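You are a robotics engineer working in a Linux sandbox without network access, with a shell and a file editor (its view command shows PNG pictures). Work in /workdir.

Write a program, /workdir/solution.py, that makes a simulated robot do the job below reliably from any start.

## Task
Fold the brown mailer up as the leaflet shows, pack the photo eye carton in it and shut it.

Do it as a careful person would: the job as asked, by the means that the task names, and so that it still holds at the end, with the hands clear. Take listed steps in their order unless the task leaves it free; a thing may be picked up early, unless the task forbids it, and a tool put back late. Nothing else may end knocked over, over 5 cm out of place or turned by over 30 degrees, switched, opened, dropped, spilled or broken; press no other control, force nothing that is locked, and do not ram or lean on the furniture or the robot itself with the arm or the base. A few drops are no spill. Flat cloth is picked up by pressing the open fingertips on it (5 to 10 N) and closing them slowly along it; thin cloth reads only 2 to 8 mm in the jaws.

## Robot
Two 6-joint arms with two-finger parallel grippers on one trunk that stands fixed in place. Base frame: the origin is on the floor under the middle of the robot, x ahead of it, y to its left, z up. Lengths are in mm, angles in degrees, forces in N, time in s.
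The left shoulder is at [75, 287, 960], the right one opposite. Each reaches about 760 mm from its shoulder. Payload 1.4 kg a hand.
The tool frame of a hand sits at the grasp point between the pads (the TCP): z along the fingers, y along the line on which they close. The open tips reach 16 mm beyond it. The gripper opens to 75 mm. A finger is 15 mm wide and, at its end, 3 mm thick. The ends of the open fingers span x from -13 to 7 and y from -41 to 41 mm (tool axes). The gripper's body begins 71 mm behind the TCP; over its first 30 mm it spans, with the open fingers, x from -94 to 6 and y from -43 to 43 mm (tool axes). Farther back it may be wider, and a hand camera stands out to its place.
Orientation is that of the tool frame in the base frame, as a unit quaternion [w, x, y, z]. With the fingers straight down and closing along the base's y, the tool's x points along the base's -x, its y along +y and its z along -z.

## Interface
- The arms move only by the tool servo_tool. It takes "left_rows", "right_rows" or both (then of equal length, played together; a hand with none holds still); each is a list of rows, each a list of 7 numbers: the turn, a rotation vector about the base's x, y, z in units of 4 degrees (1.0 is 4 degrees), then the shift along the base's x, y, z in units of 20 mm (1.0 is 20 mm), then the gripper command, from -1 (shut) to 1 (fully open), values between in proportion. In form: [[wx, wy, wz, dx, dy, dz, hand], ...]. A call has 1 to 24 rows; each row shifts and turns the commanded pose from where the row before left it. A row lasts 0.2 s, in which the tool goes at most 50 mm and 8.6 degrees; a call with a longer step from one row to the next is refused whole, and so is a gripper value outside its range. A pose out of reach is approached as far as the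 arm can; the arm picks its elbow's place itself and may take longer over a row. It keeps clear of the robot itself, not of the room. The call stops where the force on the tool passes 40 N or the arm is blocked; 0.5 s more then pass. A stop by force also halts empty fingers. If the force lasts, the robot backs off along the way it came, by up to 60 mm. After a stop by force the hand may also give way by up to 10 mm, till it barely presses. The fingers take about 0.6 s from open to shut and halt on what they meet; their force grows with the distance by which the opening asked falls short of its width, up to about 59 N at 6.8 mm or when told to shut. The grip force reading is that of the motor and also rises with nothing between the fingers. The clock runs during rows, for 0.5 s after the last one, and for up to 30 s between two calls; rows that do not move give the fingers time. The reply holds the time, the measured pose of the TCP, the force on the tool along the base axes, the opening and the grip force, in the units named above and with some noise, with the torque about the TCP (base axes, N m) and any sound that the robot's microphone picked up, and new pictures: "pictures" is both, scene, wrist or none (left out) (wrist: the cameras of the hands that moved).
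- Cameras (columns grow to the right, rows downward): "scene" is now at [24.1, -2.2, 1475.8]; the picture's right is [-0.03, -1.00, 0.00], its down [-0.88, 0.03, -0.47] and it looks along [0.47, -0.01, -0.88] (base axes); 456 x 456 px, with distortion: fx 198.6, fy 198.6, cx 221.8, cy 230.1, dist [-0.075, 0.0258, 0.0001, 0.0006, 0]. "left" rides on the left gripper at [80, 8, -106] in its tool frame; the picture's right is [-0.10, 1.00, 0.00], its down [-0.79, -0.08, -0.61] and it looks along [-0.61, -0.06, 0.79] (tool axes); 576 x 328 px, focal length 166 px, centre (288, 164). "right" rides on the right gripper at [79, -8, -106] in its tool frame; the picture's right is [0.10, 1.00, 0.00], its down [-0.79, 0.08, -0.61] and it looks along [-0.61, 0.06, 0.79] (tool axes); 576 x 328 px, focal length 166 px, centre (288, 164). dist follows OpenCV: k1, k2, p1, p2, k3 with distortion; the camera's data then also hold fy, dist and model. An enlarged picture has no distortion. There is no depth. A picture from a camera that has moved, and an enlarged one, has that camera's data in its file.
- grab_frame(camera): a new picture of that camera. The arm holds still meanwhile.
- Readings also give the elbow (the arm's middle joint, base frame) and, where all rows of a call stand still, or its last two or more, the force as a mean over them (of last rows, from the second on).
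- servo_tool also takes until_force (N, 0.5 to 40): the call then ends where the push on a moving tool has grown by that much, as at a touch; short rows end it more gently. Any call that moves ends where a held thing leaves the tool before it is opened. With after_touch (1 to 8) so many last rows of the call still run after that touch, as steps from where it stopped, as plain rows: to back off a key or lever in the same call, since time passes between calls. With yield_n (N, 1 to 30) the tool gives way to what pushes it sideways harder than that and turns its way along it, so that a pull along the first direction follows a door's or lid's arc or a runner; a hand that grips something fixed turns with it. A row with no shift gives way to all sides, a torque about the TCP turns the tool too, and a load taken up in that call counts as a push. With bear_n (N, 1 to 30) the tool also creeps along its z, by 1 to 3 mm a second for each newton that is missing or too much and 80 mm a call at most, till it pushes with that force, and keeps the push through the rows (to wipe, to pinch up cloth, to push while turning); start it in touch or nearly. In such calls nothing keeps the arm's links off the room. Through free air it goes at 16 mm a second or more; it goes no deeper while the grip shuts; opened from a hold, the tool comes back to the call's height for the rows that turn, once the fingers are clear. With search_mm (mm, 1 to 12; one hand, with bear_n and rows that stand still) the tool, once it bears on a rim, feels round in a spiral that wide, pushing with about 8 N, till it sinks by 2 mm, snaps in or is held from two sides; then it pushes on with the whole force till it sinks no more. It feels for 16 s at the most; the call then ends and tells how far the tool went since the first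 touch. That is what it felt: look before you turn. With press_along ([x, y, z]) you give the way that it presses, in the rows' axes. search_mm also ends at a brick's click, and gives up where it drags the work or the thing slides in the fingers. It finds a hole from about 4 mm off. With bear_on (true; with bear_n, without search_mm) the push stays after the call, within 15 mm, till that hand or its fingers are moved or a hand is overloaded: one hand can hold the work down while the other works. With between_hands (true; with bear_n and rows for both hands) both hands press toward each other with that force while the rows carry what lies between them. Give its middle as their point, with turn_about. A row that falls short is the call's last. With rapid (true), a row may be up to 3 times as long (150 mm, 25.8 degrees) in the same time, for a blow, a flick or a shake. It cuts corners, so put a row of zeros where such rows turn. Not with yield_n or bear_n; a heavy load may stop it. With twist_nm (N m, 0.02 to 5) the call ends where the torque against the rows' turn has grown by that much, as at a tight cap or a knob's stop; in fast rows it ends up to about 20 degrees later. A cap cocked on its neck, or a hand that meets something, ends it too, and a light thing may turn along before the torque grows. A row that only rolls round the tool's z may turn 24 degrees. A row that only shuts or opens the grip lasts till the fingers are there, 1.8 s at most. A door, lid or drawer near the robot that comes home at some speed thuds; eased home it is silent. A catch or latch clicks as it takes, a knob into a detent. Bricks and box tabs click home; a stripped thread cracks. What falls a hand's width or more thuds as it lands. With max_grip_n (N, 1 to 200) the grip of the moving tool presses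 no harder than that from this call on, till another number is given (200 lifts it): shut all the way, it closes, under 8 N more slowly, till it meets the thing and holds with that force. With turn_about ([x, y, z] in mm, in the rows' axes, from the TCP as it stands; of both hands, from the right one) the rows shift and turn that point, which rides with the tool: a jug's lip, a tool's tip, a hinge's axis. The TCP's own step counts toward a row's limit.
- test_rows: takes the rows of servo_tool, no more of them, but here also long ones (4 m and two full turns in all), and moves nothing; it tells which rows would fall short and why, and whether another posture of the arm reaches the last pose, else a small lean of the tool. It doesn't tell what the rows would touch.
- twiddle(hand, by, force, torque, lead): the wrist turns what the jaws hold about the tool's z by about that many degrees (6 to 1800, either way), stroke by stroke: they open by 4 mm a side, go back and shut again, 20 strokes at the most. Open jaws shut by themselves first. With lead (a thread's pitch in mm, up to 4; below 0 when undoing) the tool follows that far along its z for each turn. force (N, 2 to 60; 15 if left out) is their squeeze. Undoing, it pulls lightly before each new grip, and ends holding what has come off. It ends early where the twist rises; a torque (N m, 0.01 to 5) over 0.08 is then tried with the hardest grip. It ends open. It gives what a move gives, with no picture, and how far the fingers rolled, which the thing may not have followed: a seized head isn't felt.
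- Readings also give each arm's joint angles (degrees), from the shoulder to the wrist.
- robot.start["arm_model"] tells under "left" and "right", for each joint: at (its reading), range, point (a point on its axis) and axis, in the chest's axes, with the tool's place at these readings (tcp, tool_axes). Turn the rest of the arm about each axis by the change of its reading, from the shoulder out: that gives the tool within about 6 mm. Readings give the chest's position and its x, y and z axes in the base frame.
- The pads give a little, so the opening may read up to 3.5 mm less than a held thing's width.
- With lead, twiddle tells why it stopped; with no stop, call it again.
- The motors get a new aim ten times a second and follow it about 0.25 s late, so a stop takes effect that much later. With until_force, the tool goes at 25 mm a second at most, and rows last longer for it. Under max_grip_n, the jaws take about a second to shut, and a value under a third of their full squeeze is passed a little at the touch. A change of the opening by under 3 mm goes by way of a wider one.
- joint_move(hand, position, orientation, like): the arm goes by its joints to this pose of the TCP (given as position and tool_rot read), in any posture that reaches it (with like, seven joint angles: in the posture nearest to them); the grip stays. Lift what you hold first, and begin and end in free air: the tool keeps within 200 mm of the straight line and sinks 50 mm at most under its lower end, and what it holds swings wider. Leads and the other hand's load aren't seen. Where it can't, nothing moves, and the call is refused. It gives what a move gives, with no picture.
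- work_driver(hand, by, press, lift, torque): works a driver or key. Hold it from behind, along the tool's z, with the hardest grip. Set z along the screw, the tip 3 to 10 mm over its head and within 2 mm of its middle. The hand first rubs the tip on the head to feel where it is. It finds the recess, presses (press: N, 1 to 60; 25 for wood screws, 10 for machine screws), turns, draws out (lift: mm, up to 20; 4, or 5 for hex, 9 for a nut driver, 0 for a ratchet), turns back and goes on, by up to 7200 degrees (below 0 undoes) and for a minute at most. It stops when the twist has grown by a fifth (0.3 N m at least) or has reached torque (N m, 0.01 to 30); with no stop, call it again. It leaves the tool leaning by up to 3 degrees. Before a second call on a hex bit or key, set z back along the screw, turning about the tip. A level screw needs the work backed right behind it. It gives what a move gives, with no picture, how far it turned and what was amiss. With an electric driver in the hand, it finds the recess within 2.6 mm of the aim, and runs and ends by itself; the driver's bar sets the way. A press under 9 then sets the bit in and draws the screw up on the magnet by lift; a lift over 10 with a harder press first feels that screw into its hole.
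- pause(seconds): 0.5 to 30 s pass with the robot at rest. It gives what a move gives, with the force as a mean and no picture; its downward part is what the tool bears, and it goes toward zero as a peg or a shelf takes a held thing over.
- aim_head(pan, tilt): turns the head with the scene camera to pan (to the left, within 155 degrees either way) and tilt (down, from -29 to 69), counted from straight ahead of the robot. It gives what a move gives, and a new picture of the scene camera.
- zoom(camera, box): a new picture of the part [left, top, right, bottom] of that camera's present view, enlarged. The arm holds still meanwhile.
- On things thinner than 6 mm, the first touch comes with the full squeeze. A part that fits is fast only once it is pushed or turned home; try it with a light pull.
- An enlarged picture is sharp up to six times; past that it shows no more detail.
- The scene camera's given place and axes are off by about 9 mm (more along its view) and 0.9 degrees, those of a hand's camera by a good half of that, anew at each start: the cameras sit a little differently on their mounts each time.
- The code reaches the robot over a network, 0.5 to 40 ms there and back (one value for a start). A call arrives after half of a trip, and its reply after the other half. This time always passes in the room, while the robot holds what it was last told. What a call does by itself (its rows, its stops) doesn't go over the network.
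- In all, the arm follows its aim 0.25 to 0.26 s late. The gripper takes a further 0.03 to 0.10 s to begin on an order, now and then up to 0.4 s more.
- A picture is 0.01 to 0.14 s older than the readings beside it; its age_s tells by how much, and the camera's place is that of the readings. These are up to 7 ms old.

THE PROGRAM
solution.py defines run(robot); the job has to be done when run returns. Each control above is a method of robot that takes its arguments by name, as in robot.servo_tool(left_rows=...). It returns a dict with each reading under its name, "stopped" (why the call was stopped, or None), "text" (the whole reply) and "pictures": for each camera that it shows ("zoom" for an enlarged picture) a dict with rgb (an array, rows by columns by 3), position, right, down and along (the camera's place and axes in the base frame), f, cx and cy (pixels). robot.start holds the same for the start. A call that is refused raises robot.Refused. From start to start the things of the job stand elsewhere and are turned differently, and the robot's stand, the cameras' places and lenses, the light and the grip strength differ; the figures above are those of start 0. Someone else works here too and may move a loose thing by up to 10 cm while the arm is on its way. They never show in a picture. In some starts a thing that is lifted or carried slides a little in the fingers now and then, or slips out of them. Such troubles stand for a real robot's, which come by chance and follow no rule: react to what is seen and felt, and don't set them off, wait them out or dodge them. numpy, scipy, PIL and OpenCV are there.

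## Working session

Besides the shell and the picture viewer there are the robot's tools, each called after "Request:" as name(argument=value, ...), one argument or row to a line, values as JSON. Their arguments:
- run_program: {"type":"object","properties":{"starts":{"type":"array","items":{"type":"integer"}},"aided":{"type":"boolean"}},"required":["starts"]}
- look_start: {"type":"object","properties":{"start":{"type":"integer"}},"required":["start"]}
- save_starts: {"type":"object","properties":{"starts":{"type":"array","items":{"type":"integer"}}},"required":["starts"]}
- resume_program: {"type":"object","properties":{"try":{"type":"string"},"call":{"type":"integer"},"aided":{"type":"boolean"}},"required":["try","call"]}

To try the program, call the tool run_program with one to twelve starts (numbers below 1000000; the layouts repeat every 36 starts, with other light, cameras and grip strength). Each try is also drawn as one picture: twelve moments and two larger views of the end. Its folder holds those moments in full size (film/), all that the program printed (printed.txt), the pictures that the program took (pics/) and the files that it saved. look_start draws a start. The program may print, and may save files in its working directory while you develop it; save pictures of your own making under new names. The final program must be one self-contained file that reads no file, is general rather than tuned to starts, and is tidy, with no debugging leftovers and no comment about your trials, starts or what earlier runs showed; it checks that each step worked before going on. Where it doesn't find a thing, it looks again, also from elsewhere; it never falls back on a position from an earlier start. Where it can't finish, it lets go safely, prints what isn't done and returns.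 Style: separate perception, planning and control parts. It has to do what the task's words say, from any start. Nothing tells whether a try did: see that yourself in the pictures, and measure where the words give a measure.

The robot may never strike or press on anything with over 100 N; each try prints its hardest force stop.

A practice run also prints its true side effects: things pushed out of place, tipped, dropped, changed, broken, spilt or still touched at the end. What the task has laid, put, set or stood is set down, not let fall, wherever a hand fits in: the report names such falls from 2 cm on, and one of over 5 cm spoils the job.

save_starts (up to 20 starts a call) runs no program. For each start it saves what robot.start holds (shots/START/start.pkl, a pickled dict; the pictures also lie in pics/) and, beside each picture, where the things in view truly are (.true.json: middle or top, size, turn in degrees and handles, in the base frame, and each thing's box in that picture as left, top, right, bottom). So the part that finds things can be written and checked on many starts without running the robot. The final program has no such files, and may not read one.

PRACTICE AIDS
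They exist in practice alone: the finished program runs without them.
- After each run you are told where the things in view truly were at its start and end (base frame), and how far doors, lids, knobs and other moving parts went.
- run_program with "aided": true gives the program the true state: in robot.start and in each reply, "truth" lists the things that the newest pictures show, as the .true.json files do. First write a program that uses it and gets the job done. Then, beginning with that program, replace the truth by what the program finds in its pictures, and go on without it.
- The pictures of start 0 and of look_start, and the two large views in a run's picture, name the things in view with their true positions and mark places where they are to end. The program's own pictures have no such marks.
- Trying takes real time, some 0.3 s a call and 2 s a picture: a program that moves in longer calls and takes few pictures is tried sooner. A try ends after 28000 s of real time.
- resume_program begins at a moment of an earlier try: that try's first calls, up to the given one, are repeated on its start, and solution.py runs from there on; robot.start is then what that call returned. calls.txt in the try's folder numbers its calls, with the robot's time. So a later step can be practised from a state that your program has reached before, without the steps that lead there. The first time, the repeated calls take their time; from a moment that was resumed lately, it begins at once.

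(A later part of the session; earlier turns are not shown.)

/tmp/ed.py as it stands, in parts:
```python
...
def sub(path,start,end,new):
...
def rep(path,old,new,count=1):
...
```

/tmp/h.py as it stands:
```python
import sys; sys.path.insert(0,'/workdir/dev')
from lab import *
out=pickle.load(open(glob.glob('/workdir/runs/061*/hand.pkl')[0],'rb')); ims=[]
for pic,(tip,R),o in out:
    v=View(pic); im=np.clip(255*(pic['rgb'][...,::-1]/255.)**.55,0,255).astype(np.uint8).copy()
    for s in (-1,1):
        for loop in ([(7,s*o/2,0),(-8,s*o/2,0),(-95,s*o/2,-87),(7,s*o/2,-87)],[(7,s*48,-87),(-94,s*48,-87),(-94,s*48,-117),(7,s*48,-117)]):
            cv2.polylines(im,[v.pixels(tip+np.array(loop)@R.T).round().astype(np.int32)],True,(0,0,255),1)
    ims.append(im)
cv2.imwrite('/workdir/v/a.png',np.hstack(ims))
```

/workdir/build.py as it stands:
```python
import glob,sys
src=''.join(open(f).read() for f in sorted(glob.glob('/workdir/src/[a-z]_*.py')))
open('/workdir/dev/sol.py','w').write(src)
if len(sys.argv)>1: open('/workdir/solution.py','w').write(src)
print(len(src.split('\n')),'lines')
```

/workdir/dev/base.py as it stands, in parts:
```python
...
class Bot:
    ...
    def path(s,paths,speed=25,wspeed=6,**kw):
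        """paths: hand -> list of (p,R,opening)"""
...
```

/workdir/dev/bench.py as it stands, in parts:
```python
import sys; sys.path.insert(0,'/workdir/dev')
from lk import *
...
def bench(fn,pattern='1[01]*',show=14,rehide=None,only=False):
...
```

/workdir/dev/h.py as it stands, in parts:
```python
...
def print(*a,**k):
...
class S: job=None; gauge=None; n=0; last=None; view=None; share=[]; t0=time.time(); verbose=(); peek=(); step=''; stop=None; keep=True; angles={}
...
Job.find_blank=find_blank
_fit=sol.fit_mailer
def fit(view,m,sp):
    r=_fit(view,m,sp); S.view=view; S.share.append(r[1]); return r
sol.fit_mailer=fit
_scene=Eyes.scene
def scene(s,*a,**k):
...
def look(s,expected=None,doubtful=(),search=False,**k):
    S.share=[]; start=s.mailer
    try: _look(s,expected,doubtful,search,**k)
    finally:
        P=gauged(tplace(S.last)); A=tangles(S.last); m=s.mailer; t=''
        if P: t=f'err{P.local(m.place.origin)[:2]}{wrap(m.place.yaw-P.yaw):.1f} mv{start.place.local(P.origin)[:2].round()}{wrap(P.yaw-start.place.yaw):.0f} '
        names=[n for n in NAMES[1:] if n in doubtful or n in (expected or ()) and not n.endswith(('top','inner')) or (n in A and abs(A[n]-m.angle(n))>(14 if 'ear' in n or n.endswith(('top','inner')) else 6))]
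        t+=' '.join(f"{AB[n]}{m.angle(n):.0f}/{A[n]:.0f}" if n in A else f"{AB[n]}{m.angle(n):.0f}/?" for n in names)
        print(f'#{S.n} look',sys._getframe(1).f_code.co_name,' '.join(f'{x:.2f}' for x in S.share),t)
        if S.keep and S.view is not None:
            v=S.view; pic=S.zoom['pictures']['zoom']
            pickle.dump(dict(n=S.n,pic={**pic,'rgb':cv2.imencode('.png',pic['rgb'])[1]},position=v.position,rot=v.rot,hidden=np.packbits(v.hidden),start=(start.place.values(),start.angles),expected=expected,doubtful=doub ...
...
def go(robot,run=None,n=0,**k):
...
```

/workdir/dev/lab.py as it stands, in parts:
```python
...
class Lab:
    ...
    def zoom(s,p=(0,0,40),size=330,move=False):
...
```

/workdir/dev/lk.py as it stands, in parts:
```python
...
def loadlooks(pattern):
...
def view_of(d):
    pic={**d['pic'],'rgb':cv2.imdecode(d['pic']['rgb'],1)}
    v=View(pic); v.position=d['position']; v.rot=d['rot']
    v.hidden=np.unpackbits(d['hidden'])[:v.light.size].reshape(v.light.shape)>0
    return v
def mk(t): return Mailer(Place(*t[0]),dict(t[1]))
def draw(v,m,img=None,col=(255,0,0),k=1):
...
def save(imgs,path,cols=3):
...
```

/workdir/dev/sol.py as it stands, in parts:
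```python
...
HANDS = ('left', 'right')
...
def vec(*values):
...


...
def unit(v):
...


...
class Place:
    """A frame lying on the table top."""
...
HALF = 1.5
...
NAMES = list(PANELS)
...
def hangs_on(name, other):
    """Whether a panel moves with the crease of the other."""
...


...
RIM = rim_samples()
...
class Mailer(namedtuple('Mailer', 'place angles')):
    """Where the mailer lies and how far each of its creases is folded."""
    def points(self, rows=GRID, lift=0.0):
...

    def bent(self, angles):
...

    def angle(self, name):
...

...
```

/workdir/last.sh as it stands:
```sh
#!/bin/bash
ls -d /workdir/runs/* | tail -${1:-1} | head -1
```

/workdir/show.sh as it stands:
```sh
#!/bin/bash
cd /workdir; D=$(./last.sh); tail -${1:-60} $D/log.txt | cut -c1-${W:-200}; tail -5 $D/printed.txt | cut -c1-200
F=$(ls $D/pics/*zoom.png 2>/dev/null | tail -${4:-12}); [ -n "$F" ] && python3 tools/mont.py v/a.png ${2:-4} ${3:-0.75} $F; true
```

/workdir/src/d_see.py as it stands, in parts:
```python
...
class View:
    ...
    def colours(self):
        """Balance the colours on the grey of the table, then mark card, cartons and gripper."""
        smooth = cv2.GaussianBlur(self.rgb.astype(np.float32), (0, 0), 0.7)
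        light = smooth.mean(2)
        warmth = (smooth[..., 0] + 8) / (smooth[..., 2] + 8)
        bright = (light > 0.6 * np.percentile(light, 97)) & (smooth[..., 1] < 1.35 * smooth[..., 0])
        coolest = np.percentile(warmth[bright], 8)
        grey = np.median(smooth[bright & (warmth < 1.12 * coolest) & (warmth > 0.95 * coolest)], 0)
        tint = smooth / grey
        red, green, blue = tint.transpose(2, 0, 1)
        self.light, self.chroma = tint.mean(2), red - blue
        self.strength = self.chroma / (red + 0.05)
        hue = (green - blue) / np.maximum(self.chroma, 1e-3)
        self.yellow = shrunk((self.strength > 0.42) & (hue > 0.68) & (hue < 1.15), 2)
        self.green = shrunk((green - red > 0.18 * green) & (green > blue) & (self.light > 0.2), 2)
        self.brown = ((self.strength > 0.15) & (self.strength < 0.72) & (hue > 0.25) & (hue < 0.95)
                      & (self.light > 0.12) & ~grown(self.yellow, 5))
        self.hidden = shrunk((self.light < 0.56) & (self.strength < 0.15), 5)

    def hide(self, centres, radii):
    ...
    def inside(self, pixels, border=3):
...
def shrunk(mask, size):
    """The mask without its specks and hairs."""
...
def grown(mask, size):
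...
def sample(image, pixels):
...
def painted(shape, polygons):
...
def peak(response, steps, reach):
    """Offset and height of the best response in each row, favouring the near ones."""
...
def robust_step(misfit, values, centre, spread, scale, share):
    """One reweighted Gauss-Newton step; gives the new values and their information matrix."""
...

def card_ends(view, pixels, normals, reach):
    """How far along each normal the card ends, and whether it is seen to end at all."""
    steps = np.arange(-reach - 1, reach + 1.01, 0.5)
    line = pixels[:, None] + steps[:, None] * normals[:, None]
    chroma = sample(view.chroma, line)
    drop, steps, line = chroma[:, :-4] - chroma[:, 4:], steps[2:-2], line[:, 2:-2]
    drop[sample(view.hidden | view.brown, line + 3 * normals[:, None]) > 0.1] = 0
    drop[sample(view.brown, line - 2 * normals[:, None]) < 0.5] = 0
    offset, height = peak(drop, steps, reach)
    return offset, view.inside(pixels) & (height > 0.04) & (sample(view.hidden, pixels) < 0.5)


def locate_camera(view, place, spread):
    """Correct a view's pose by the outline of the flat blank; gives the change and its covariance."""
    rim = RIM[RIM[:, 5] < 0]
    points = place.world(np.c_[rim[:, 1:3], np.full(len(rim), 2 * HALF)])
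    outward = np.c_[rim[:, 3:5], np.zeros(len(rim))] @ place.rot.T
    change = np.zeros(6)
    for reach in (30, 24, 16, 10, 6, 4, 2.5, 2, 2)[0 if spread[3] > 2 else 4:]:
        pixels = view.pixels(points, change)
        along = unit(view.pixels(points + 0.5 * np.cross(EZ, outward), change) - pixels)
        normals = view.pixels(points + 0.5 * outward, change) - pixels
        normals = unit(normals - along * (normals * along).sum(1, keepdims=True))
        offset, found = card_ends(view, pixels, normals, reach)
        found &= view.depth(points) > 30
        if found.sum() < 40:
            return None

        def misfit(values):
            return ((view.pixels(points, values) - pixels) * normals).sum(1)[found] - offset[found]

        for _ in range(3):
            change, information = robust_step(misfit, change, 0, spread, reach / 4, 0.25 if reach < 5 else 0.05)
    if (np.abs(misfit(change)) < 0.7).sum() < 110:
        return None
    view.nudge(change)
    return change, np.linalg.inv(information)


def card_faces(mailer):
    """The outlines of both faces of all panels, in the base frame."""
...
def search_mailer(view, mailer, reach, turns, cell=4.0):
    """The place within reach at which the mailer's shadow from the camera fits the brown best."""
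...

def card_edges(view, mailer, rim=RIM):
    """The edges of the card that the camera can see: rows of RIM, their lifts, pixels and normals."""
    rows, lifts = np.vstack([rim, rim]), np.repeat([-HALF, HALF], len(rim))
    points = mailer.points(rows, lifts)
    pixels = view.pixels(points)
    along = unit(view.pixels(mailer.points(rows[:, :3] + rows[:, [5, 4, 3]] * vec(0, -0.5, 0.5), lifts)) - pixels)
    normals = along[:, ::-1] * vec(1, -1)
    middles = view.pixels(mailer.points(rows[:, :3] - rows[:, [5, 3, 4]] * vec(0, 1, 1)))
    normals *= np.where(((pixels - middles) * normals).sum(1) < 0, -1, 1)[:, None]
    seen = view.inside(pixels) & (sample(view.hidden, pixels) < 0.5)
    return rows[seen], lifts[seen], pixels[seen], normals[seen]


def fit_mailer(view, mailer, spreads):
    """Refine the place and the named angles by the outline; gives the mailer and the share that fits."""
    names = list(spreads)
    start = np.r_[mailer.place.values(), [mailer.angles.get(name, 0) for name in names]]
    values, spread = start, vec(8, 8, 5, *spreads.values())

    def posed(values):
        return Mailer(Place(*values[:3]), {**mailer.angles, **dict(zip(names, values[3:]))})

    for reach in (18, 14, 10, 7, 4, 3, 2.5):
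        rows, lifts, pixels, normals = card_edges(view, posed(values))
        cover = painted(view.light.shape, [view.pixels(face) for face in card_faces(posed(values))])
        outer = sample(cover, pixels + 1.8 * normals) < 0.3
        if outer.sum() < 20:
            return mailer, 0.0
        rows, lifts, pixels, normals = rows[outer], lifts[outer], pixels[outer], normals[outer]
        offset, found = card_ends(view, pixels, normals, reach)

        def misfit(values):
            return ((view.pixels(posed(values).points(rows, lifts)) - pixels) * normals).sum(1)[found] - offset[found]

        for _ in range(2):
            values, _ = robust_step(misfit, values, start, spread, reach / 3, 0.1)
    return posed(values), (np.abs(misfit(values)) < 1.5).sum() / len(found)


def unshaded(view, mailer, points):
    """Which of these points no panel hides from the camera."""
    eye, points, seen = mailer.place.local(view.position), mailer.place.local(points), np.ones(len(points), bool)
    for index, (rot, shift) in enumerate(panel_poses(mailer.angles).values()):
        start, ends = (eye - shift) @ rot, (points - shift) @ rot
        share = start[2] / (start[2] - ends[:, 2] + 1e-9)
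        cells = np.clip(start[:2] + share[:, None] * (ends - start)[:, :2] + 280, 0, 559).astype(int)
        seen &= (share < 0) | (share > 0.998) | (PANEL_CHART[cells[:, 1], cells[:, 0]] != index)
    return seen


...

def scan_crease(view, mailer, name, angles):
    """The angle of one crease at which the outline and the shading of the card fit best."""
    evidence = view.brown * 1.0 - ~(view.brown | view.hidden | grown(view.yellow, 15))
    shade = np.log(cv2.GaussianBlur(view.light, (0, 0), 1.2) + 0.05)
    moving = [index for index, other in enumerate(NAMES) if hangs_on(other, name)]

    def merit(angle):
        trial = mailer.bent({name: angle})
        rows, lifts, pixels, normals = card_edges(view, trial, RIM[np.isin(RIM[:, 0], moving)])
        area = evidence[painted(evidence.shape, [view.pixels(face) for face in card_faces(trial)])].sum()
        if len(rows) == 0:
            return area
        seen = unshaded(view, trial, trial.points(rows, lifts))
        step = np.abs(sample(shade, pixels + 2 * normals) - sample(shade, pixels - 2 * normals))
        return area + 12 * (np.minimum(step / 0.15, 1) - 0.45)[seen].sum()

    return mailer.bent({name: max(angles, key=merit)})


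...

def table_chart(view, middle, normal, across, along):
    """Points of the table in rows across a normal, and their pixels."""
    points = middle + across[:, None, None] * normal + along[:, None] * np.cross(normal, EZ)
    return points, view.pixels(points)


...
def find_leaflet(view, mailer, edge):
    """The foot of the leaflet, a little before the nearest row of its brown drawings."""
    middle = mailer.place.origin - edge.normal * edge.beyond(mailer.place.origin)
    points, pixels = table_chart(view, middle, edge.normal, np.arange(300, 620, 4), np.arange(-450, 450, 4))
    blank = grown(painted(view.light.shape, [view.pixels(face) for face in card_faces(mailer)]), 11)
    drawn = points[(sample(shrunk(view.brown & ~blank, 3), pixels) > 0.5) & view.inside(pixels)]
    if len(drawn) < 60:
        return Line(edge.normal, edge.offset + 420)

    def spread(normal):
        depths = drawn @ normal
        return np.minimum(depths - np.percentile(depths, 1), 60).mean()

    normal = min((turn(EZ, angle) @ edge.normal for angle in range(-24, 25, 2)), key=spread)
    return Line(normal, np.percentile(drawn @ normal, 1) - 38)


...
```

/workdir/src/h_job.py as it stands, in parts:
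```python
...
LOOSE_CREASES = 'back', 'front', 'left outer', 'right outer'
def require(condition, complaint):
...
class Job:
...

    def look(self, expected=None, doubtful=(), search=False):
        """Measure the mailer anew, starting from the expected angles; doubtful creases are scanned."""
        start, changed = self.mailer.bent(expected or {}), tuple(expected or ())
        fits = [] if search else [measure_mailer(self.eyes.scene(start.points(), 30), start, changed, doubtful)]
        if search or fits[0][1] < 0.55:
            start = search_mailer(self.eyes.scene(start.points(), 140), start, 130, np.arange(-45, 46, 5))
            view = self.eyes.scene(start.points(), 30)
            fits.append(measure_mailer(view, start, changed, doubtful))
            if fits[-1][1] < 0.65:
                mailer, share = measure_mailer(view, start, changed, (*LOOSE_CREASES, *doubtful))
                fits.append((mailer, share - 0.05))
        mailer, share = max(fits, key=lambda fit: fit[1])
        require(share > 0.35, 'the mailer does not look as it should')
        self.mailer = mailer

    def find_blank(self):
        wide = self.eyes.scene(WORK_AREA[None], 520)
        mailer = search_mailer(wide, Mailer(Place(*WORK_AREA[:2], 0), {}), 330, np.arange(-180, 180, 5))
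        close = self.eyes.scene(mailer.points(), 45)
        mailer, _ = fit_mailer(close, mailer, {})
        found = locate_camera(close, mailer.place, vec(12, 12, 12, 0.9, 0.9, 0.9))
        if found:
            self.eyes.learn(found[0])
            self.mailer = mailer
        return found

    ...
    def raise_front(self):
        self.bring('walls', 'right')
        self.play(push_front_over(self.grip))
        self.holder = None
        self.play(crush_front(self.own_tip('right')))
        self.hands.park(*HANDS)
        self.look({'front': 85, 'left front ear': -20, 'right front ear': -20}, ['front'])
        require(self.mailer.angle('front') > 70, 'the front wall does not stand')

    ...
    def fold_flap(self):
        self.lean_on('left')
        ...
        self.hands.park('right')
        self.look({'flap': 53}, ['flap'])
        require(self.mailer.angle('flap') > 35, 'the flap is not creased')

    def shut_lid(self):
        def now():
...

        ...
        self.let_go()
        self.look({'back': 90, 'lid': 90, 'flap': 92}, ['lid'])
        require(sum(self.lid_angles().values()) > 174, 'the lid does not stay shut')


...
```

```bash
cd /workdir; cat dev/ed.py; python3 - <<'E'
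import sys; sys.path.insert(0,'/workdir/dev')
from ed import *
p='/workdir/src/d_see.py'
sub(p,'def card_ends(','def locate_camera(','''def lines_across(pixels, normals, reach):
    steps = np.arange(-reach - 1, reach + 1.01, 0.5)
    return steps[2:-2], pixels[:, None] + steps[:, None] * normals[:, None]


def card_ends(view, pixels, normals, reach):
    """How far along each normal the card ends, and whether it is seen to end at all."""
    steps, line = lines_across(pixels, normals, reach)
    chroma = sample(view.chroma, line)
    drop, line = chroma[:, :-4] - chroma[:, 4:], line[:, 2:-2]
    drop[sample(view.hidden | view.brown, line + 3 * normals[:, None]) > 0.1] = 0
    drop[sample(view.brown, line - 2 * normals[:, None]) < 0.5] = 0
    offset, height = peak(drop, steps, reach)
    return offset, view.inside(pixels) & (height > 0.04) & (sample(view.hidden, pixels) < 0.5)


def shade_ends(view, pixels, normals, reach):
    """The same for the rim of a panel that is seen against more card."""
    steps, line = lines_across(pixels, normals, reach)
    shade = sample(np.log(view.light + 0.05), line)
    drop = shade[:, :-4] - shade[:, 4:]
    drop = np.maximum(drop, -0.5 * drop)
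    drop[sample(grown(~grown(view.brown, 5) | view.yellow, 9), line[:, 2:-2]) > 0.1] = 0
    offset, height = peak(np.minimum(drop, 0.3 + 0.05 * drop), steps, reach)
    return offset, height > 0.1


''')
sub(p,'def card_edges(','def unshaded(','''def card_edges(view, mailer, rim=RIM):
    """The rim of each panel as the camera sees it: rows of RIM, their lifts, pixels and normals."""
    middle = view.pixels(mailer.points(rim))
    along = unit(view.pixels(mailer.points(rim[:, :3] + rim[:, [5, 4, 3]] * vec(0, -0.5, 0.5))) - middle)
    normals = along[:, ::-1] * vec(1, -1)
    outward = view.pixels(mailer.points(rim[:, :3] + rim[:, [5, 3, 4]] * vec(0, 1, 1))) - middle
    normals *= np.where((outward * normals).sum(1) < 0, -1, 1)[:, None]
    lifts = np.where(((view.pixels(mailer.points(rim, HALF)) - middle) * normals).sum(1) < 0, -HALF, HALF)
    pixels = view.pixels(mailer.points(rim, lifts))
    seen = view.inside(pixels) & (sample(view.hidden, pixels) < 0.5)
    return rim[seen], lifts[seen], pixels[seen], normals[seen]


def silhouette(view, mailer):
    return painted(view.light.shape, [view.pixels(face) for face in card_faces(mailer)])


def fit_mailer(view, mailer, spreads):
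    """Refine the place and the named angles by the edges; gives the mailer and the share of its outline that fits."""
    names = list(spreads)
    start = np.r_[mailer.place.values(), [mailer.angles.get(name, 0) for name in names]]
    values, spread = start, vec(8, 8, 5, *spreads.values())

    def posed(values):
        return Mailer(Place(*values[:3]), {**mailer.angles, **dict(zip(names, values[3:]))})

    for reach in (36, 26, 18, 12, 7, 4, 2.5):
        trial = posed(values)
        rows, lifts, pixels, normals = card_edges(view, trial)
        if len(rows) < 20:
            return mailer, 0.0
        outer = sample(silhouette(view, trial), pixels + 1.8 * normals) < 0.3
        inner = ~outer & (rows[:, 5] < 0) & unshaded(view, trial, trial.points(rows, lifts))
        (offset, found), (inner_offset, inner_found) = (ends(view, pixels, normals, reach) for ends in (card_ends, shade_ends))
        offset, found = np.where(outer, offset, inner_offset), outer & found | inner & inner_found

        def misfit(values):
            shift = view.pixels(posed(values).points(rows[found], lifts[found])) - pixels[found]
            return (shift * normals[found]).sum(1) - offset[found]

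        for _ in range(2):
            values, _ = robust_step(misfit, values, start, spread, reach / 3, np.where(outer, 0.15, 0.05)[found])
    return posed(values), (np.abs(misfit(values)) < 1.5)[outer[found]].sum() / max(outer.sum(), 30)


''')
sub(p,'def scan_crease(','def table_chart(','''def card_evidence(view):
    """1 where card is seen, -1 where there is plainly none."""
    return view.brown * 1.0 - ~(view.brown | view.hidden | grown(view.yellow, 15))


def scan_crease(view, mailer, name):
    """The mailer with one crease at the angle at which the outline and the shading of the card fit best."""
    evidence, shade = card_evidence(view), np.log(cv2.GaussianBlur(view.light, (0, 0), 1.2) + 0.05)
    moving = [index for index, other in enumerate(NAMES) if hangs_on(other, name)]

    def merit(trial):
        rows, lifts, pixels, normals = card_edges(view, trial, RIM[np.isin(RIM[:, 0], moving)])
        area = evidence[silhouette(view, trial)].sum()
        if len(rows) == 0:
            return area
        seen = unshaded(view, trial, trial.points(rows, lifts))
        step = np.abs(sample(shade, pixels + 2.5 * normals) - sample(shade, pixels - 2.5 * normals))
        return area + 24 * (np.minimum(step / 0.15, 1) - 0.45)[seen].sum()

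    return max((mailer.bent({name: angle}) for angle in np.arange(*CREASE_SCAN[name.split()[-1]], 5.0)), key=merit)


CREASE_SCAN = {'ear': (-60, 115), 'outer': (0, 100), 'wing': (0, 130), 'flap': (-10, 110), 'lid': (-30, 95),
               'back': (0, 140), 'front': (0, 140)}


def measure_mailer(view, mailer, changed, doubtful):
    """Scan the doubtful creases and fit the whole; gives the mailer and how well it fits, 1 at best."""
    spreads = {name: 8.0 if name in (*changed, *doubtful) else 2.5
               for name in ('back', 'lid', 'front', *mailer.angles, *doubtful)}
    for again in (False, True):
        scanned = mailer
        for name in doubtful:
            scanned = scan_crease(view, scanned, name)
        if again and all(abs(scanned.angle(name) - mailer.angle(name)) < 5 for name in doubtful):
            break
        mailer, share = fit_mailer(view, scanned, spreads)
    cover = silhouette(view, mailer)
    wrong = shrunk(card_evidence(view) * np.where(cover, -1, 1) > 0, 5) & grown(cover, 61)
    return mailer, share - 5 * wrong.sum() / max(cover.sum(), 1)


''')
rep(p,"blank = grown(painted(view.light.shape, [view.pixels(face) for face in card_faces(mailer)]), 11)","blank = grown(silhouette(view, mailer), 11)")
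E
python3 build.py; cat > /tmp/b.py <<'E'
import sys; sys.path.insert(0,'/workdir/dev')
from bench import *
def fn(v,m,c,d):
    if d==('front',): d+=('left front ear','right front ear')
    return sol.measure_mailer(v,m,c,d)
L,R=bench(fn,'1[01][781]*')
o=np.argsort([r[1] for r in R])[:16]
print([(L[i]['run'],L[i]['n'],L[i]['who'],round(R[i][1],2)) for i in o])
imgs=[]
for i in o[:12]:
    v=view_of(L[i]); img=v.rgb.copy(); img[v.hidden]=img[v.hidden]//2+np.array([0,60,0],np.uint8); imgs.append(draw(v,mk(R[i][3]),img))
save(imgs,'/workdir/v/a.png',4)
E
time python3 /tmp/b.py
```

```text
import re
def sub(path,start,end,new):
    s=open(path).read(); i=s.index(start); j=s.index(end,i) if end else len(s)
    open(path,'w').write(s[:i]+new+s[j:])
def rep(path,old,new,count=1):
    s=open(path).read(); assert s.count(old)>=1,old
    assert count!=1 or s.count(old)==1,('many',old)
    open(path,'w').write(s.replace(old,new))
2219 lines
323 looks; share [-0.1  0.6  0.8] time 0.42
pos        n323 p50 1.0 p90 2.2 max: 15@111s9#460shut_lid(0.72) 15@111s6#485shut_lid(-0.01) 5@111s6#128bring(0.56) 4@108s6#127bring(0.76)
yaw        n323 p50 0.2 p90 0.5 max: 1@111s6#128bring(0.56) 1@111s2#392fold_wing(0.65) 1@111s13#110pinch_fro(0.65) 1@108s13#109pinch_fro(0.74)
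front      n241 p50 0.6 p90 3.3 max: 26@111s6#485shut_lid(-0.01) -16@111s11#205pinch_fro(0.84) 16@108s13#129bring(0.41) 15@108s2#130bring(0.48)
tilt       n170 p50 0.4 p90 1.0 max: 9@101s14#193lock_side(-0.06) -7@111s9#395fold_flap(0.09) 2@111s9#258lock_side(0.30) 2@111s6#283lock_side(0.57)
back       n48 p50 0.7 p90 1.3 max: 2@111s6#212tuck_ears(0.73) 2@111s2#216tuck_ears(0.64) -2@111s5#315lock_side(0.93) 1@111s9#196tuck_ears(0.79)
outer      n9 p50 0.2 p90 0.8 max: -1@111s13#219lock_side(0.66) -1@101s14#240lock_side(0.62) -1@111s9#225lock_side(0.70) -1@111s5#253lock_side(0.76)
front ear  n36 p50 0.6 p90 4.7 max: 6@108s6#239lock_side(0.61) 6@111s9#196tuck_ears(0.79) 5@108s6#209tuck_ears(0.66) -5@111s5#315lock_side(0.93)
wing       n12 p50 1.3 p90 3.0 max: -4@111s6#406fold_wing(0.88) 3@107s14#372fold_wing(0.68) 2@111s9#378fold_wing(0.64) 2@107s14#340fold_wing(0.71)
flap       n9 p50 0.9 p90 40.5 max: 46@111s6#485shut_lid(-0.01) 39@111s6#548shut_lid(0.62) 26@111s9#395fold_flap(0.09) 3@111s13#448shut_lid(0.76)
back ear   n20 p50 0.6 p90 1.3 max: -2@111s13#144raise_bac(0.82) -1@111s6#157raise_bac(0.77) -1@111s2#159raise_bac(0.76) -1@111s5#143raise_bac(0.88)
[('101_start14', 193, 'lock_side', np.float64(-0.06)), ('111_start6', 485, 'shut_lid', np.float64(-0.01)), ('111_start9', 395, 'fold_flap', np.float64(0.09)), ('111_start2', 142, 'crease_walls', np.float64(0.28)), ('111_start9', 258, 'lock_side', np.float64(0.3)), ('111_start9', 284, 'lock_side', np.float64(0.34)), ('108_start13', 129, 'bring', np.float64(0.41)), ('111_start9', 240, 'bring', np.float64(0.48)), ('108_start2', 130, 'bring', np.float64(0.48)), ('111_start2', 250, 'pinch_front', np.float64(0.5)), ('111_start13', 127, 'crease_walls', np.float64(0.53)), ('111_start2', 198, 'bring', np.float64(0.54)), ('111_start6',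 261, 'pinch_front', np.float64(0.54)), ('111_start9', 128, 'crease_walls', np.float64(0.54)), ('111_start9', 253, 'tuck_ears', np.float64(0.55)), ('111_start6', 128, 'bring', np.float64(0.56))]
real	1m15.178s
user	2m25.909s
sys	0m0.509s
```

View /workdir/v/a.png

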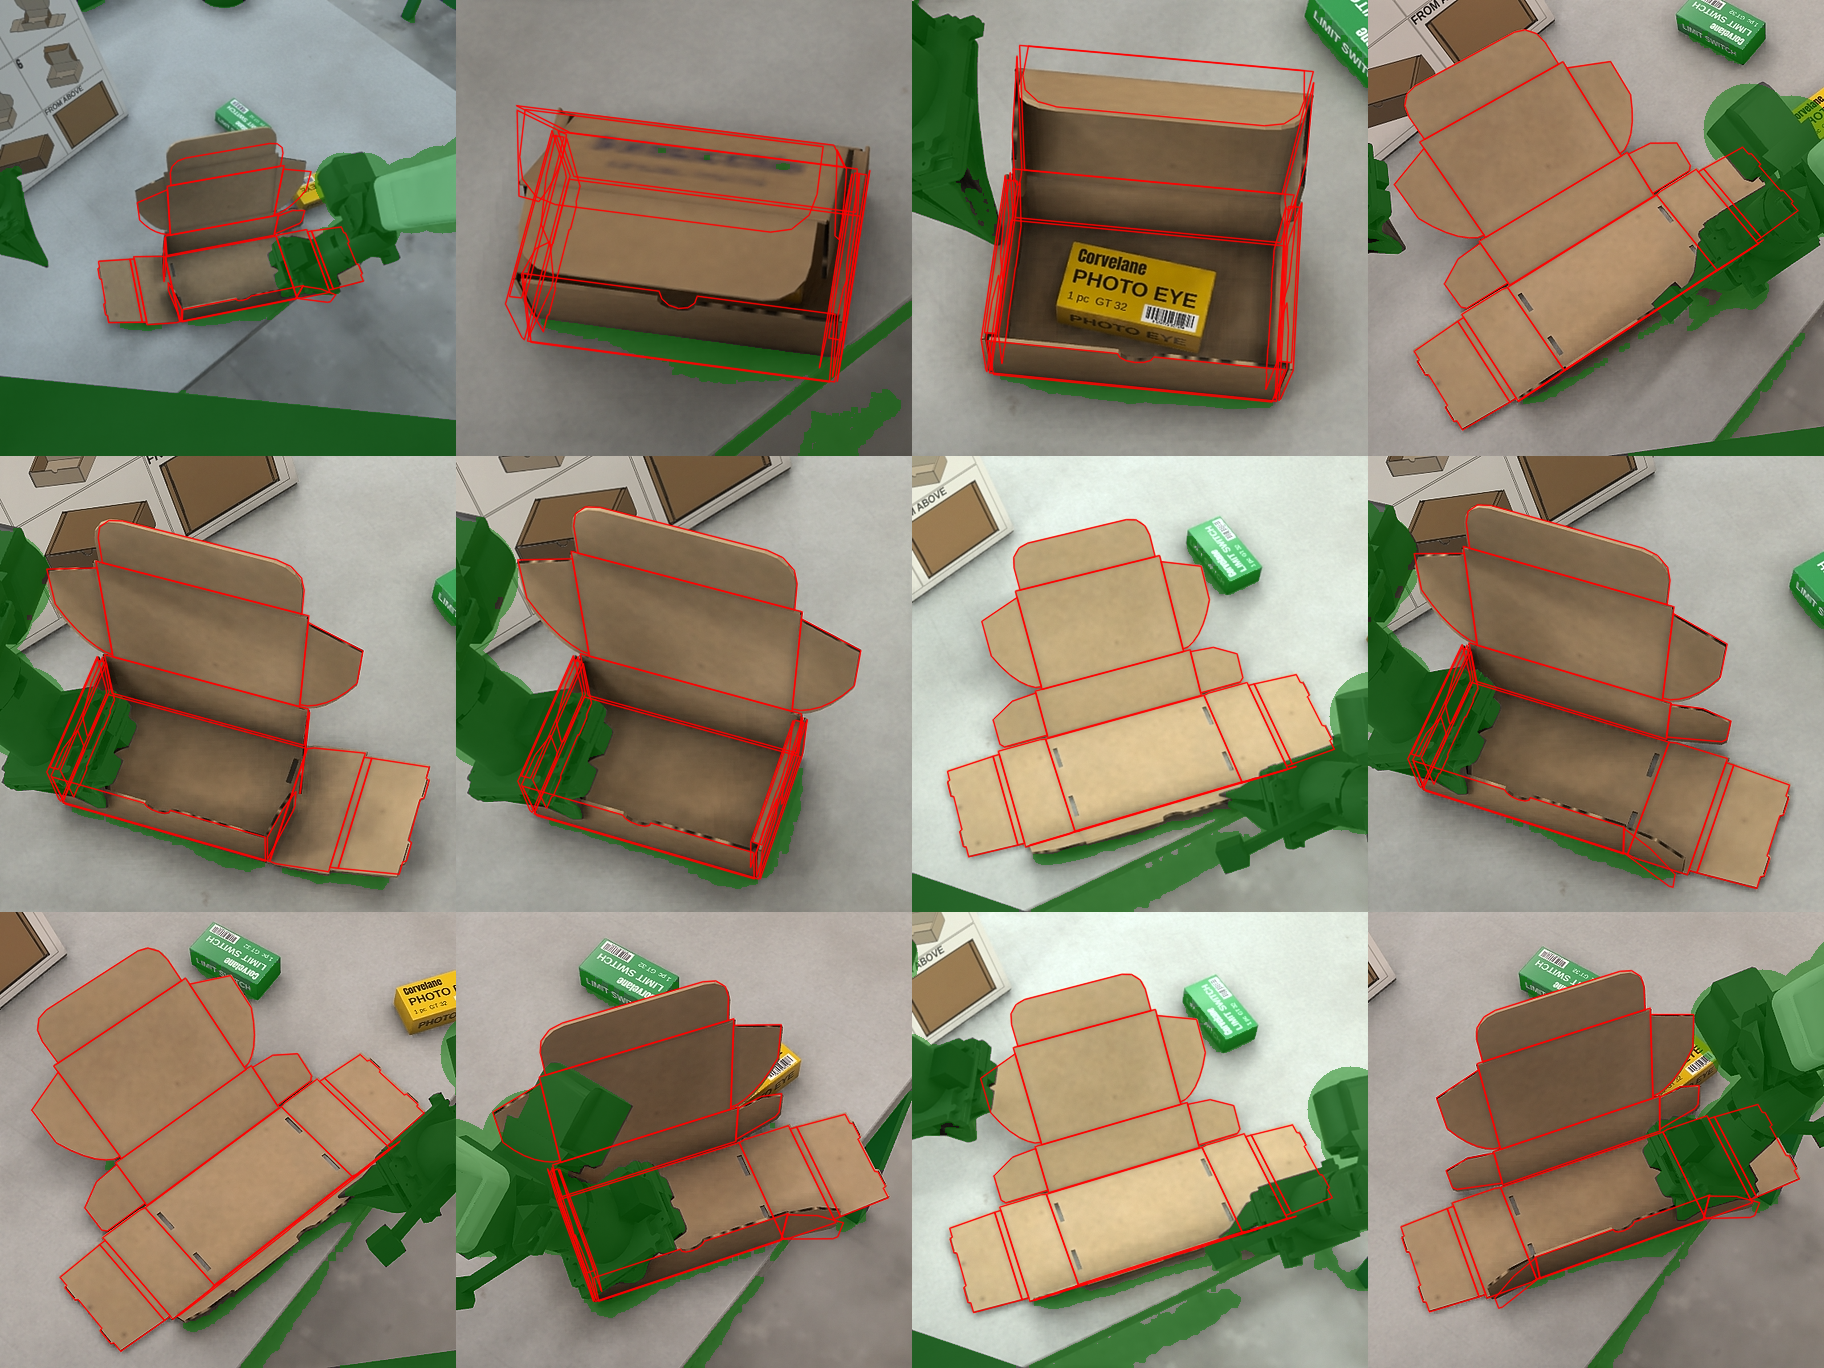

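```bash
cd /workdir; cat src/c_arm.py | sed -n '1,139p' | grep -n -A22 "def spheres"; grep -n "SPHERES\|BALLS" src/c_arm.py | head; cat > /tmp/a.py <<'E'
import sys; sys.path.insert(0,'/workdir/dev')
from lk import *
L=[d for d in loadlooks('111_*') if d['who'] in('fold_flap','tuck_ears')]
imgs=[]
for d in L[1::2][:8]:
    v=view_of(d); img=v.rgb.copy()
    grey=v.strength<0.15
    for t,c in ((0.56,(0,0,255)),(0.48,(0,200,255)),(0.40,(0,255,0)),(0.32,(255,255,0)),(0.24,(255,0,0))):
        img[grey&(v.light<t)]=c
    imgs.append(cv2.resize(img,None,fx=0.7,fy=0.7,interpolation=cv2.INTER_AREA))
save(imgs,'/workdir/v/a.png',4)
E
python3 /tmp/a.py
```

```text
55:    def spheres(self, q):
56-        points, _, rots, _ = self.links(q)
57-        link = self.BALLS[:, 0]
58-        return points[link] + np.einsum('kij,kj->ki', rots[link], self.BALLS[:, 1:4]), self.BALLS[:, 4]
59-
60-    def inverse(self, tip, rot):
61-        """Joint angles for a pose, and how far they are from the nearest limit."""
62-        wrist = tip - rot @ self.LINKS[5] - self.shoulder
63-        heading = bearing(wrist)
64-        r = turn(EZ, -heading) @ rot
65-        pitch = (bearing((r[2, 2], r[0, 2])) + 60) % 360 - 60
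66-        out, up = np.hypot(*wrist[:2]) - 20 - 74 * sin(pitch), wrist[2] - 74 * cos(pitch)
67-        upper, lower, span = 264, np.hypot(60, 245), np.hypot(out, up)
68-        bend = np.degrees(np.arccos(np.clip((span**2 - upper**2 - lower**2) / (2 * upper * lower), -1, 1)))
69-        shoulder = bearing((up, out)) - bearing((upper + lower * cos(bend), lower * sin(bend)))
70-        elbow = bend + bearing((245, 60))
71-        q = vec(self.sign * heading, shoulder, elbow, pitch - shoulder - elbow,
72-                90 - self.sign * np.degrees(np.arcsin(np.clip(r[1, 2], -1, 1))),
73-                self.sign * bearing((r[1, 1], r[1, 0])))
74-        return q, min((q - self.LOW).min(), (self.HIGH - q).min(), 0.7 * (upper + lower - span))
75-
76-    def weight(self, q):
77-        """The torque of the arm's weight about each joint."""
24:    BALLS = np.array([
57:        link = self.BALLS[:, 0]
58:        return points[link] + np.einsum('kij,kj->ki', rots[link], self.BALLS[:, 1:4]), self.BALLS[:, 4]
```

View /workdir/v/a.png

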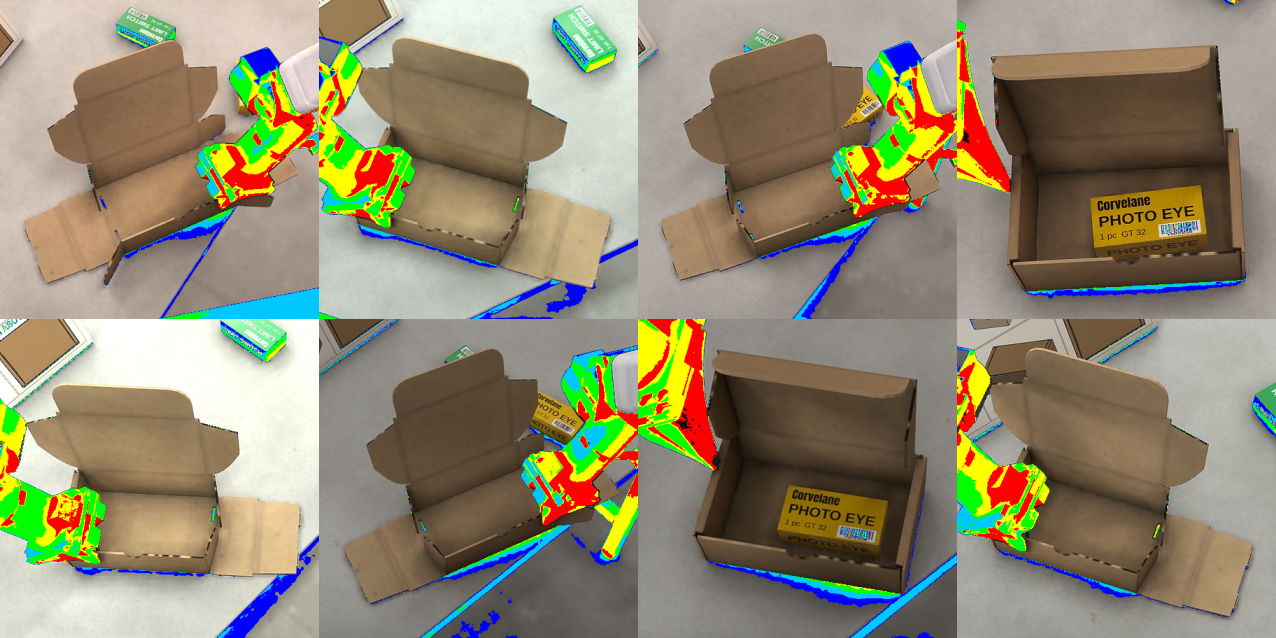

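```bash
cd /workdir; python3 - <<'E'
import sys; sys.path.insert(0,'/workdir/dev')
from ed import *
p='/workdir/src/d_see.py'
rep(p,"        self.hidden = shrunk((self.light < 0.56) & (self.strength < 0.15), 5)\n","""        dark = (self.light < 0.56) & (self.strength < 0.15)
        self.hidden = shrunk(dark, 5) & grown(shrunk(dark & (self.light < 0.34), 4), 25)
""")
rep(p,"& grown(cover, 61)\n    return mailer, share - 5 *","& grown(cover, 45)\n    return mailer, share - 4 *")
p='/workdir/src/h_job.py'
sub(p,'    def look(','    def find_blank','''    def fits(self, expected, doubtful, search):
        """Fits of the mailer's model, ever less trusting: as expected, with loose creases, anywhere near."""
        start, changed = self.mailer.bent(expected), tuple(expected)
        loose = [name for name in NAMES if name.split()[-1] in CREASE_SCAN and name in (*LOOSE_CREASES, *changed, *doubtful)]
        if not search:
            view = self.eyes.scene(np.vstack([start.points(), self.mailer.points()]), 30)
            yield measure_mailer(view, start, changed, doubtful)
            yield measure_mailer(view, self.mailer, changed, loose)
        wide = self.eyes.scene(start.points(), 140)
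        for shape, scanned in ((start, doubtful), (self.mailer, loose)):
            shape = search_mailer(wide, shape, 130, np.arange(-45, 46, 5))
            yield measure_mailer(self.eyes.scene(shape.points(), 30), shape, changed, scanned)

    def look(self, expected=None, doubtful=(), search=False):
        """Measure the mailer anew, starting from the expected angles; doubtful creases are scanned."""
        best, top = None, 0.15
        for mailer, quality in self.fits(expected or {}, doubtful, search):
            if quality > top:
                best, top = mailer, quality + 0.06
            if top > 0.66:
                break
        require(best, 'the mailer does not look as it should')
        self.mailer = best

''')
rep(p,"self.look({'flap': 53}, ['flap'])","self.look({'flap': 56, 'lid': 3, 'back': 87}, ['lid', 'flap'])")
rep(p,"""        self.look({'front': 85, 'left front ear': -20, 'right front ear': -20}, ['front'])
""","""        ears = [f'{hand} front ear' for hand in HANDS]
        self.look({'front': 85, **dict.fromkeys(ears, -12)}, ['front', *ears])
""")
rep(p,"self.look({'back': 90, 'lid': 90, 'flap': 92}, ['lid'])","self.look({'back': 90, 'lid': 90, 'flap': 90}, ['lid'])")
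p='/workdir/dev/h.py'
rep(p,"""_fit=sol.fit_mailer
def fit(view,m,sp):
    r=_fit(view,m,sp); S.view=view; S.share.append(r[1]); return r
sol.fit_mailer=fit""","""_fit=sol.measure_mailer
def fit(view,*a):
    r=_fit(view,*a); S.share.append(r[1])
    if len(S.share)==1: S.view=view; S.zoom0=S.zoom
    return r
sol.measure_mailer=fit""")
rep(p,"pic=S.zoom['pictures']","pic=S.zoom0['pictures']")
p='/workdir/dev/lk.py'
rep(p,"    v.hidden=np.unpackbits(d['hidden'])[:v.light.size].reshape(v.light.shape)>0\n","    old=np.unpackbits(d['hidden'])[:v.light.size].reshape(v.light.shape)>0\n    v.hidden=old&~(shrunk((v.light<0.56)&(v.strength<0.15),5)&~v.hidden) if d['run']<'112' else old\n")
E
python3 build.py; sed -i "s/    if d==('front',)/    if d==('flap',): d=('lid','flap')\n    if d==('front',)/; s/1\[01\]\[781\]\*/111*/" /tmp/b.py; python3 /tmp/b.py | cut -c1-420
cat > solution.py <<'E'
import sys; sys.path.insert(0,'/workdir/dev')
from h import *
def run(robot):
    go(robot,'111_start11',136,tries=1,only=('F','B','LF','RF'),stop='tuck_ears_l',peek=('raise_front',))
E
```

```text
2230 linesmultiprocessing.pool.RemoteTraceback: 
"""
Traceback (most recent call last):
  File "/workdir/dev/bench.py", line 9, in one
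    t=time.process_time(); f,sh=FN(v,m,tuple(d['expected'] or ()),tuple(d['doubtful'])); t=time.process_time()-t
                                ~~^^^^^^^^^^^^^^^^^^^^^^^^^^^^^^^^^^^^^^^^^^^^^^^^^^^^^
  File "/tmp/b.py", line 6, in fn
    return sol.measure_mailer(v,m,c,d)
           ~~~~~~~~~~~~~~~~~~^^^^^^^^^
  File "/workdir/dev/h.py", line 52, in fit
    if len(S.share)==1: S.view=view; S.zoom0=S.zoom
                                             ^^^^^^
AttributeError: type object 'S' has no attribute 'zoom'
"""

The above exception was the direct cause of the following exception:

Traceback (most recent call last):
  File "/tmp/b.py", line 7, in <module>
    L,R=bench(fn,'111*')
        ~~~~~^^^^^^^^^^^
  File "/workdir/dev/bench.py", line 22, in bench
    with mp.Pool() as p: R=p.map(one,L)
                           ~~~~~^^^^^^^
AttributeError: type object 'S' has no attribute 'zoom'
```

Request:
resume_program(
  try="runs/111_start11",
  call=136,
  aided=true,
)

```text
start 11: the program ran to its end; ended at 271 s after 40 calls; force stops 0; side effects: none; picture: runs/112_start11/film.png
truly, at the start (base frame, mm): brown mailer middle [360.0, -55.0, 731.0], turned -55.0 degrees; photo eye carton middle [531.0, -270.0, 743.0], turned 168.0 degrees; brown mailer inside top [363.0, -53.0, 733.0], turned -55.0 degrees; brown mailer left wall top middle [273.0, 67.0, 731.0], turned to 0.0 degrees (shut 90.0, open 0.0); brown mailer left outer wall middle [290.0, 43.0, 731.0], turned to -0.0 degrees (shut 90.0, open 0.0); brown mailer left inner wall middle [256.0, 91.0, 731.0], turned to 0.0 degrees (shut 90.0, open 0.0); brown mailer left front ear middle [227.0, -8.0, 731.0], turned to -0.0 degrees (shut 90.0, open 0.0); brown mailer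 left back ear middle [360.0, 86.0, 731.0], turned to 0.0 degrees (shut 90.0, open 0.0); brown mailer right front ear middle [359.0, -196.0, 731.0], turned to -0.0 degrees (shut 90.0, open 0.0); brown mailer front wall middle [292.0, -103.0, 731.0], turned to 0.0 degrees (shut 90.0, open 0.0); brown mailer back wall middle [428.0, -7.0, 731.0], turned to -0.0 degrees (shut 90.0, open 0.0); brown mailer left lid wing middle [437.0, 123.0, 731.0], turned to 0.0 degrees (shut 90.0, open 0.0); brown mailer right outer wall middle [429.0, -153.0, 731.0], turned to -0.0 degrees (shut 90.0, open 0.0); brown mailer right wall top middle [446.0, -177.0, 731.0], turned to 0.0 degrees (shut 90.0, open 0.0); brown mailer right inner wall middle [463.0, -201.0, 731.0], turned to 0.0 degrees (shut 90.0, open 0.0); brown mailer lid middle [494.0, 40.0, 731.0], turned to -0.0 degrees (shut 90.0, open 0.0)
truly, at the end (base frame, mm): brown mailer middle [404.0, -41.0, 731.0], turned -52.0 degrees; photo eye carton middle [531.0, -270.0, 743.0], turned 168.0 degrees; brown mailer inside top [407.0, -38.0, 733.0], turned -52.0 degrees; brown mailer right front ear middle [421.0, -173.0, 754.0], turned to 0.0 degrees (shut 90.0, open 0.0); brown mailer right inner wall middle [515.0, -181.0, 732.0], turned to 0.1 degrees (shut 90.0, open 0.0); brown mailer front wall middle [350.0, -83.0, 755.0], turned to 62.3 degrees (shut 90.0, open 0.0); brown mailer right wall top middle [496.0, -158.0, 732.0], turned to 0.3 degrees (shut 90.0, open 0.0); leaflet middle [609.0, 299.0, 863.0], turned -38.0 degrees; brown mailer right outer wall middle [478.0, -135.0, 732.0], turned to 0.1 degrees (shut 90.0, open 0.0); brown mailer left inner wall middle [292.0, 100.0, 732.0], turned to -0.0 degrees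 (shut 90.0, open 0.0); brown mailer left lid wing middle [397.0, 83.0, 840.0], turned to 0.6 degrees (shut 90.0, open 0.0)
truly, parts that move: brown mailer left wall top turns from 90 (shut) to 0 (open) degrees: 0 at the start, 0 to 0.4 on the way, 0.3 at the end; brown mailer left outer wall turns from 90 (shut) to 0 (open) degrees: -0 at the start, -0 to 0.5 on the way, 0.1 at the end; brown mailer left inner wall turns from 90 (shut) to 0 (open) degrees: 0 at the start, 0 to 0 on the way, -0 at the end; brown mailer left front ear turns from 90 (shut) to 0 (open) degrees: -0 at the start, -0 to -0 on the way, 0 at the end; brown mailer left back ear turns from 90 (shut) to 0 (open) degrees: 0 at the start, -27.8 to 0.1 on the way, -12.7 at the end; brown mailer right front ear turns from 90 (shut) to 0 (open) degrees: -0 at the start, -0 to -0 on the way, 0 at the end; brown mailer front wall turns from 90 (shut) to 0 (open) degrees: 0 at the start, -4.4 to 110.5 on the way, 62.3 at the end; brown mailer back wall turns from 90 (shut) to 0 (open) degrees: -0 at the start, -0.1 to 149.3 on the way, 81.9 at the end
```

```bash
cd /workdir; ./show.sh 40 5 0.6 20
```

```text
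== #136 raise_front t162
 #137 r [ 61.2 -52.1  23.8] e [1.  0.5 0.4] 1d o2.2 g57 F=100 B=86 dM[-0.3 -0.4]0
 #139 r [ 60.2 -67.2  21.3] e [0.  0.4 0.5] 1d o2.2 g56 F=60 B=86 dM[-0.5 -1.2]0
 #141 l [101.9  10.5 100.1] e [ 1.9 -1.5  0.1] 2d o0.0 g44 F=60 B=86 dM[-0.6 -1.4]0
 #144 l [65.1 16.3 13.1] e [ 1.1  1.3 -0.9] 0d o0.0 g44 
 #145 l [65.2 15.2  7.2] e [1.2 0.2 5.2] 0d o0.0 g44 F=60 B=85 dM[ 0.1 -1.7]0
 #147 l [66.3 11.2  5.6] e [ 2.3 -3.8  3.6] 1d o0.0 g43 F=60 B=85 dM[ 0.1 -1.7]0
 #149 r [ 60.4 -86.5  62. ] e [0.2 5.6 3.4] 1d o20.2 g0 F=55 B=85 dM[ 0.1 -1.7]0
 #156 r [ 57.5 -99.9  28.6] e [-0.5 -2.5 -0.4] 0d o0.0 g44 
 #157 r [ 60.5 -55.9  43.2] e [ 2.5 -2.3 -3.5] 1d o0.0 g44 F=92 B=85 dM[0.6 2.6]3
 #159 r [ 62.2 -30.2  34.4] e [ 4.2 -2.2 -2. ] 1d o0.0 g44 F=101 B=82 dM[ 1.5 14.7]10
 #161 r [ 63.8 -37.1  22.9] e [ 1.6 -9.  -9.6] 2d o0.0 g44 F=98 B=82 dM[ 1.5 15.2]10
 #163 r [ 68.5 -36.4   5.7] e [  6.3 -12.6 -22.3] 3d o0.0 g44 F=108 B=82 dM[ 1.5 15.2]10
 #165 r [ 69.3 -35.7   2.2] e [  7.1 -18.7 -13.7] 4d o0.0 g44 F=110 B=82 dM[ 1.5 15.2]10
 #167 r [ 64.9 -53.8   9.1] e [  2.7 -28.6 -20.6] 6d o0.0 g44 F=90 B=82 dM[ 1.5 15.2]10
 #169 r [ 58.9 -70.5  79.7] e [ 0.9  0.7 -1.3] 1d o0.0 g43 F=62 B=82 dM[ 2.  16.1]10
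 #171 l [67.2 18.2 13.1] e [3.2 3.2 1.1] 1d o0.0 g44 F=62 B=82 dM[ 2.  16.1]10
 #173 l [153.5  -0.3  88.6] e [ 3.5 -0.3 -1.4] 1d o0.0 g44 F=62 B=82 dM[ 2.  16.1]10
#176 look raise_front 0.87 err[0.3 0.7]-0.0 mv[ 2. 16.]10 F62/62 LF-10/? RF15/0
Trouble in the step "stand the front wall up": the front wall does not stand.
GAVE UP stand the front wall up Li=-0 Ro=0 Rt=0 Ri=0 F=62 RF=0 Lo=0 Lt=0 B=82 lid=1 Lw=1 LF=0 LB=-13 RB=-13 flap=-0 Rw=1
calls 176 real 216s cpu 4s sim 271s
```

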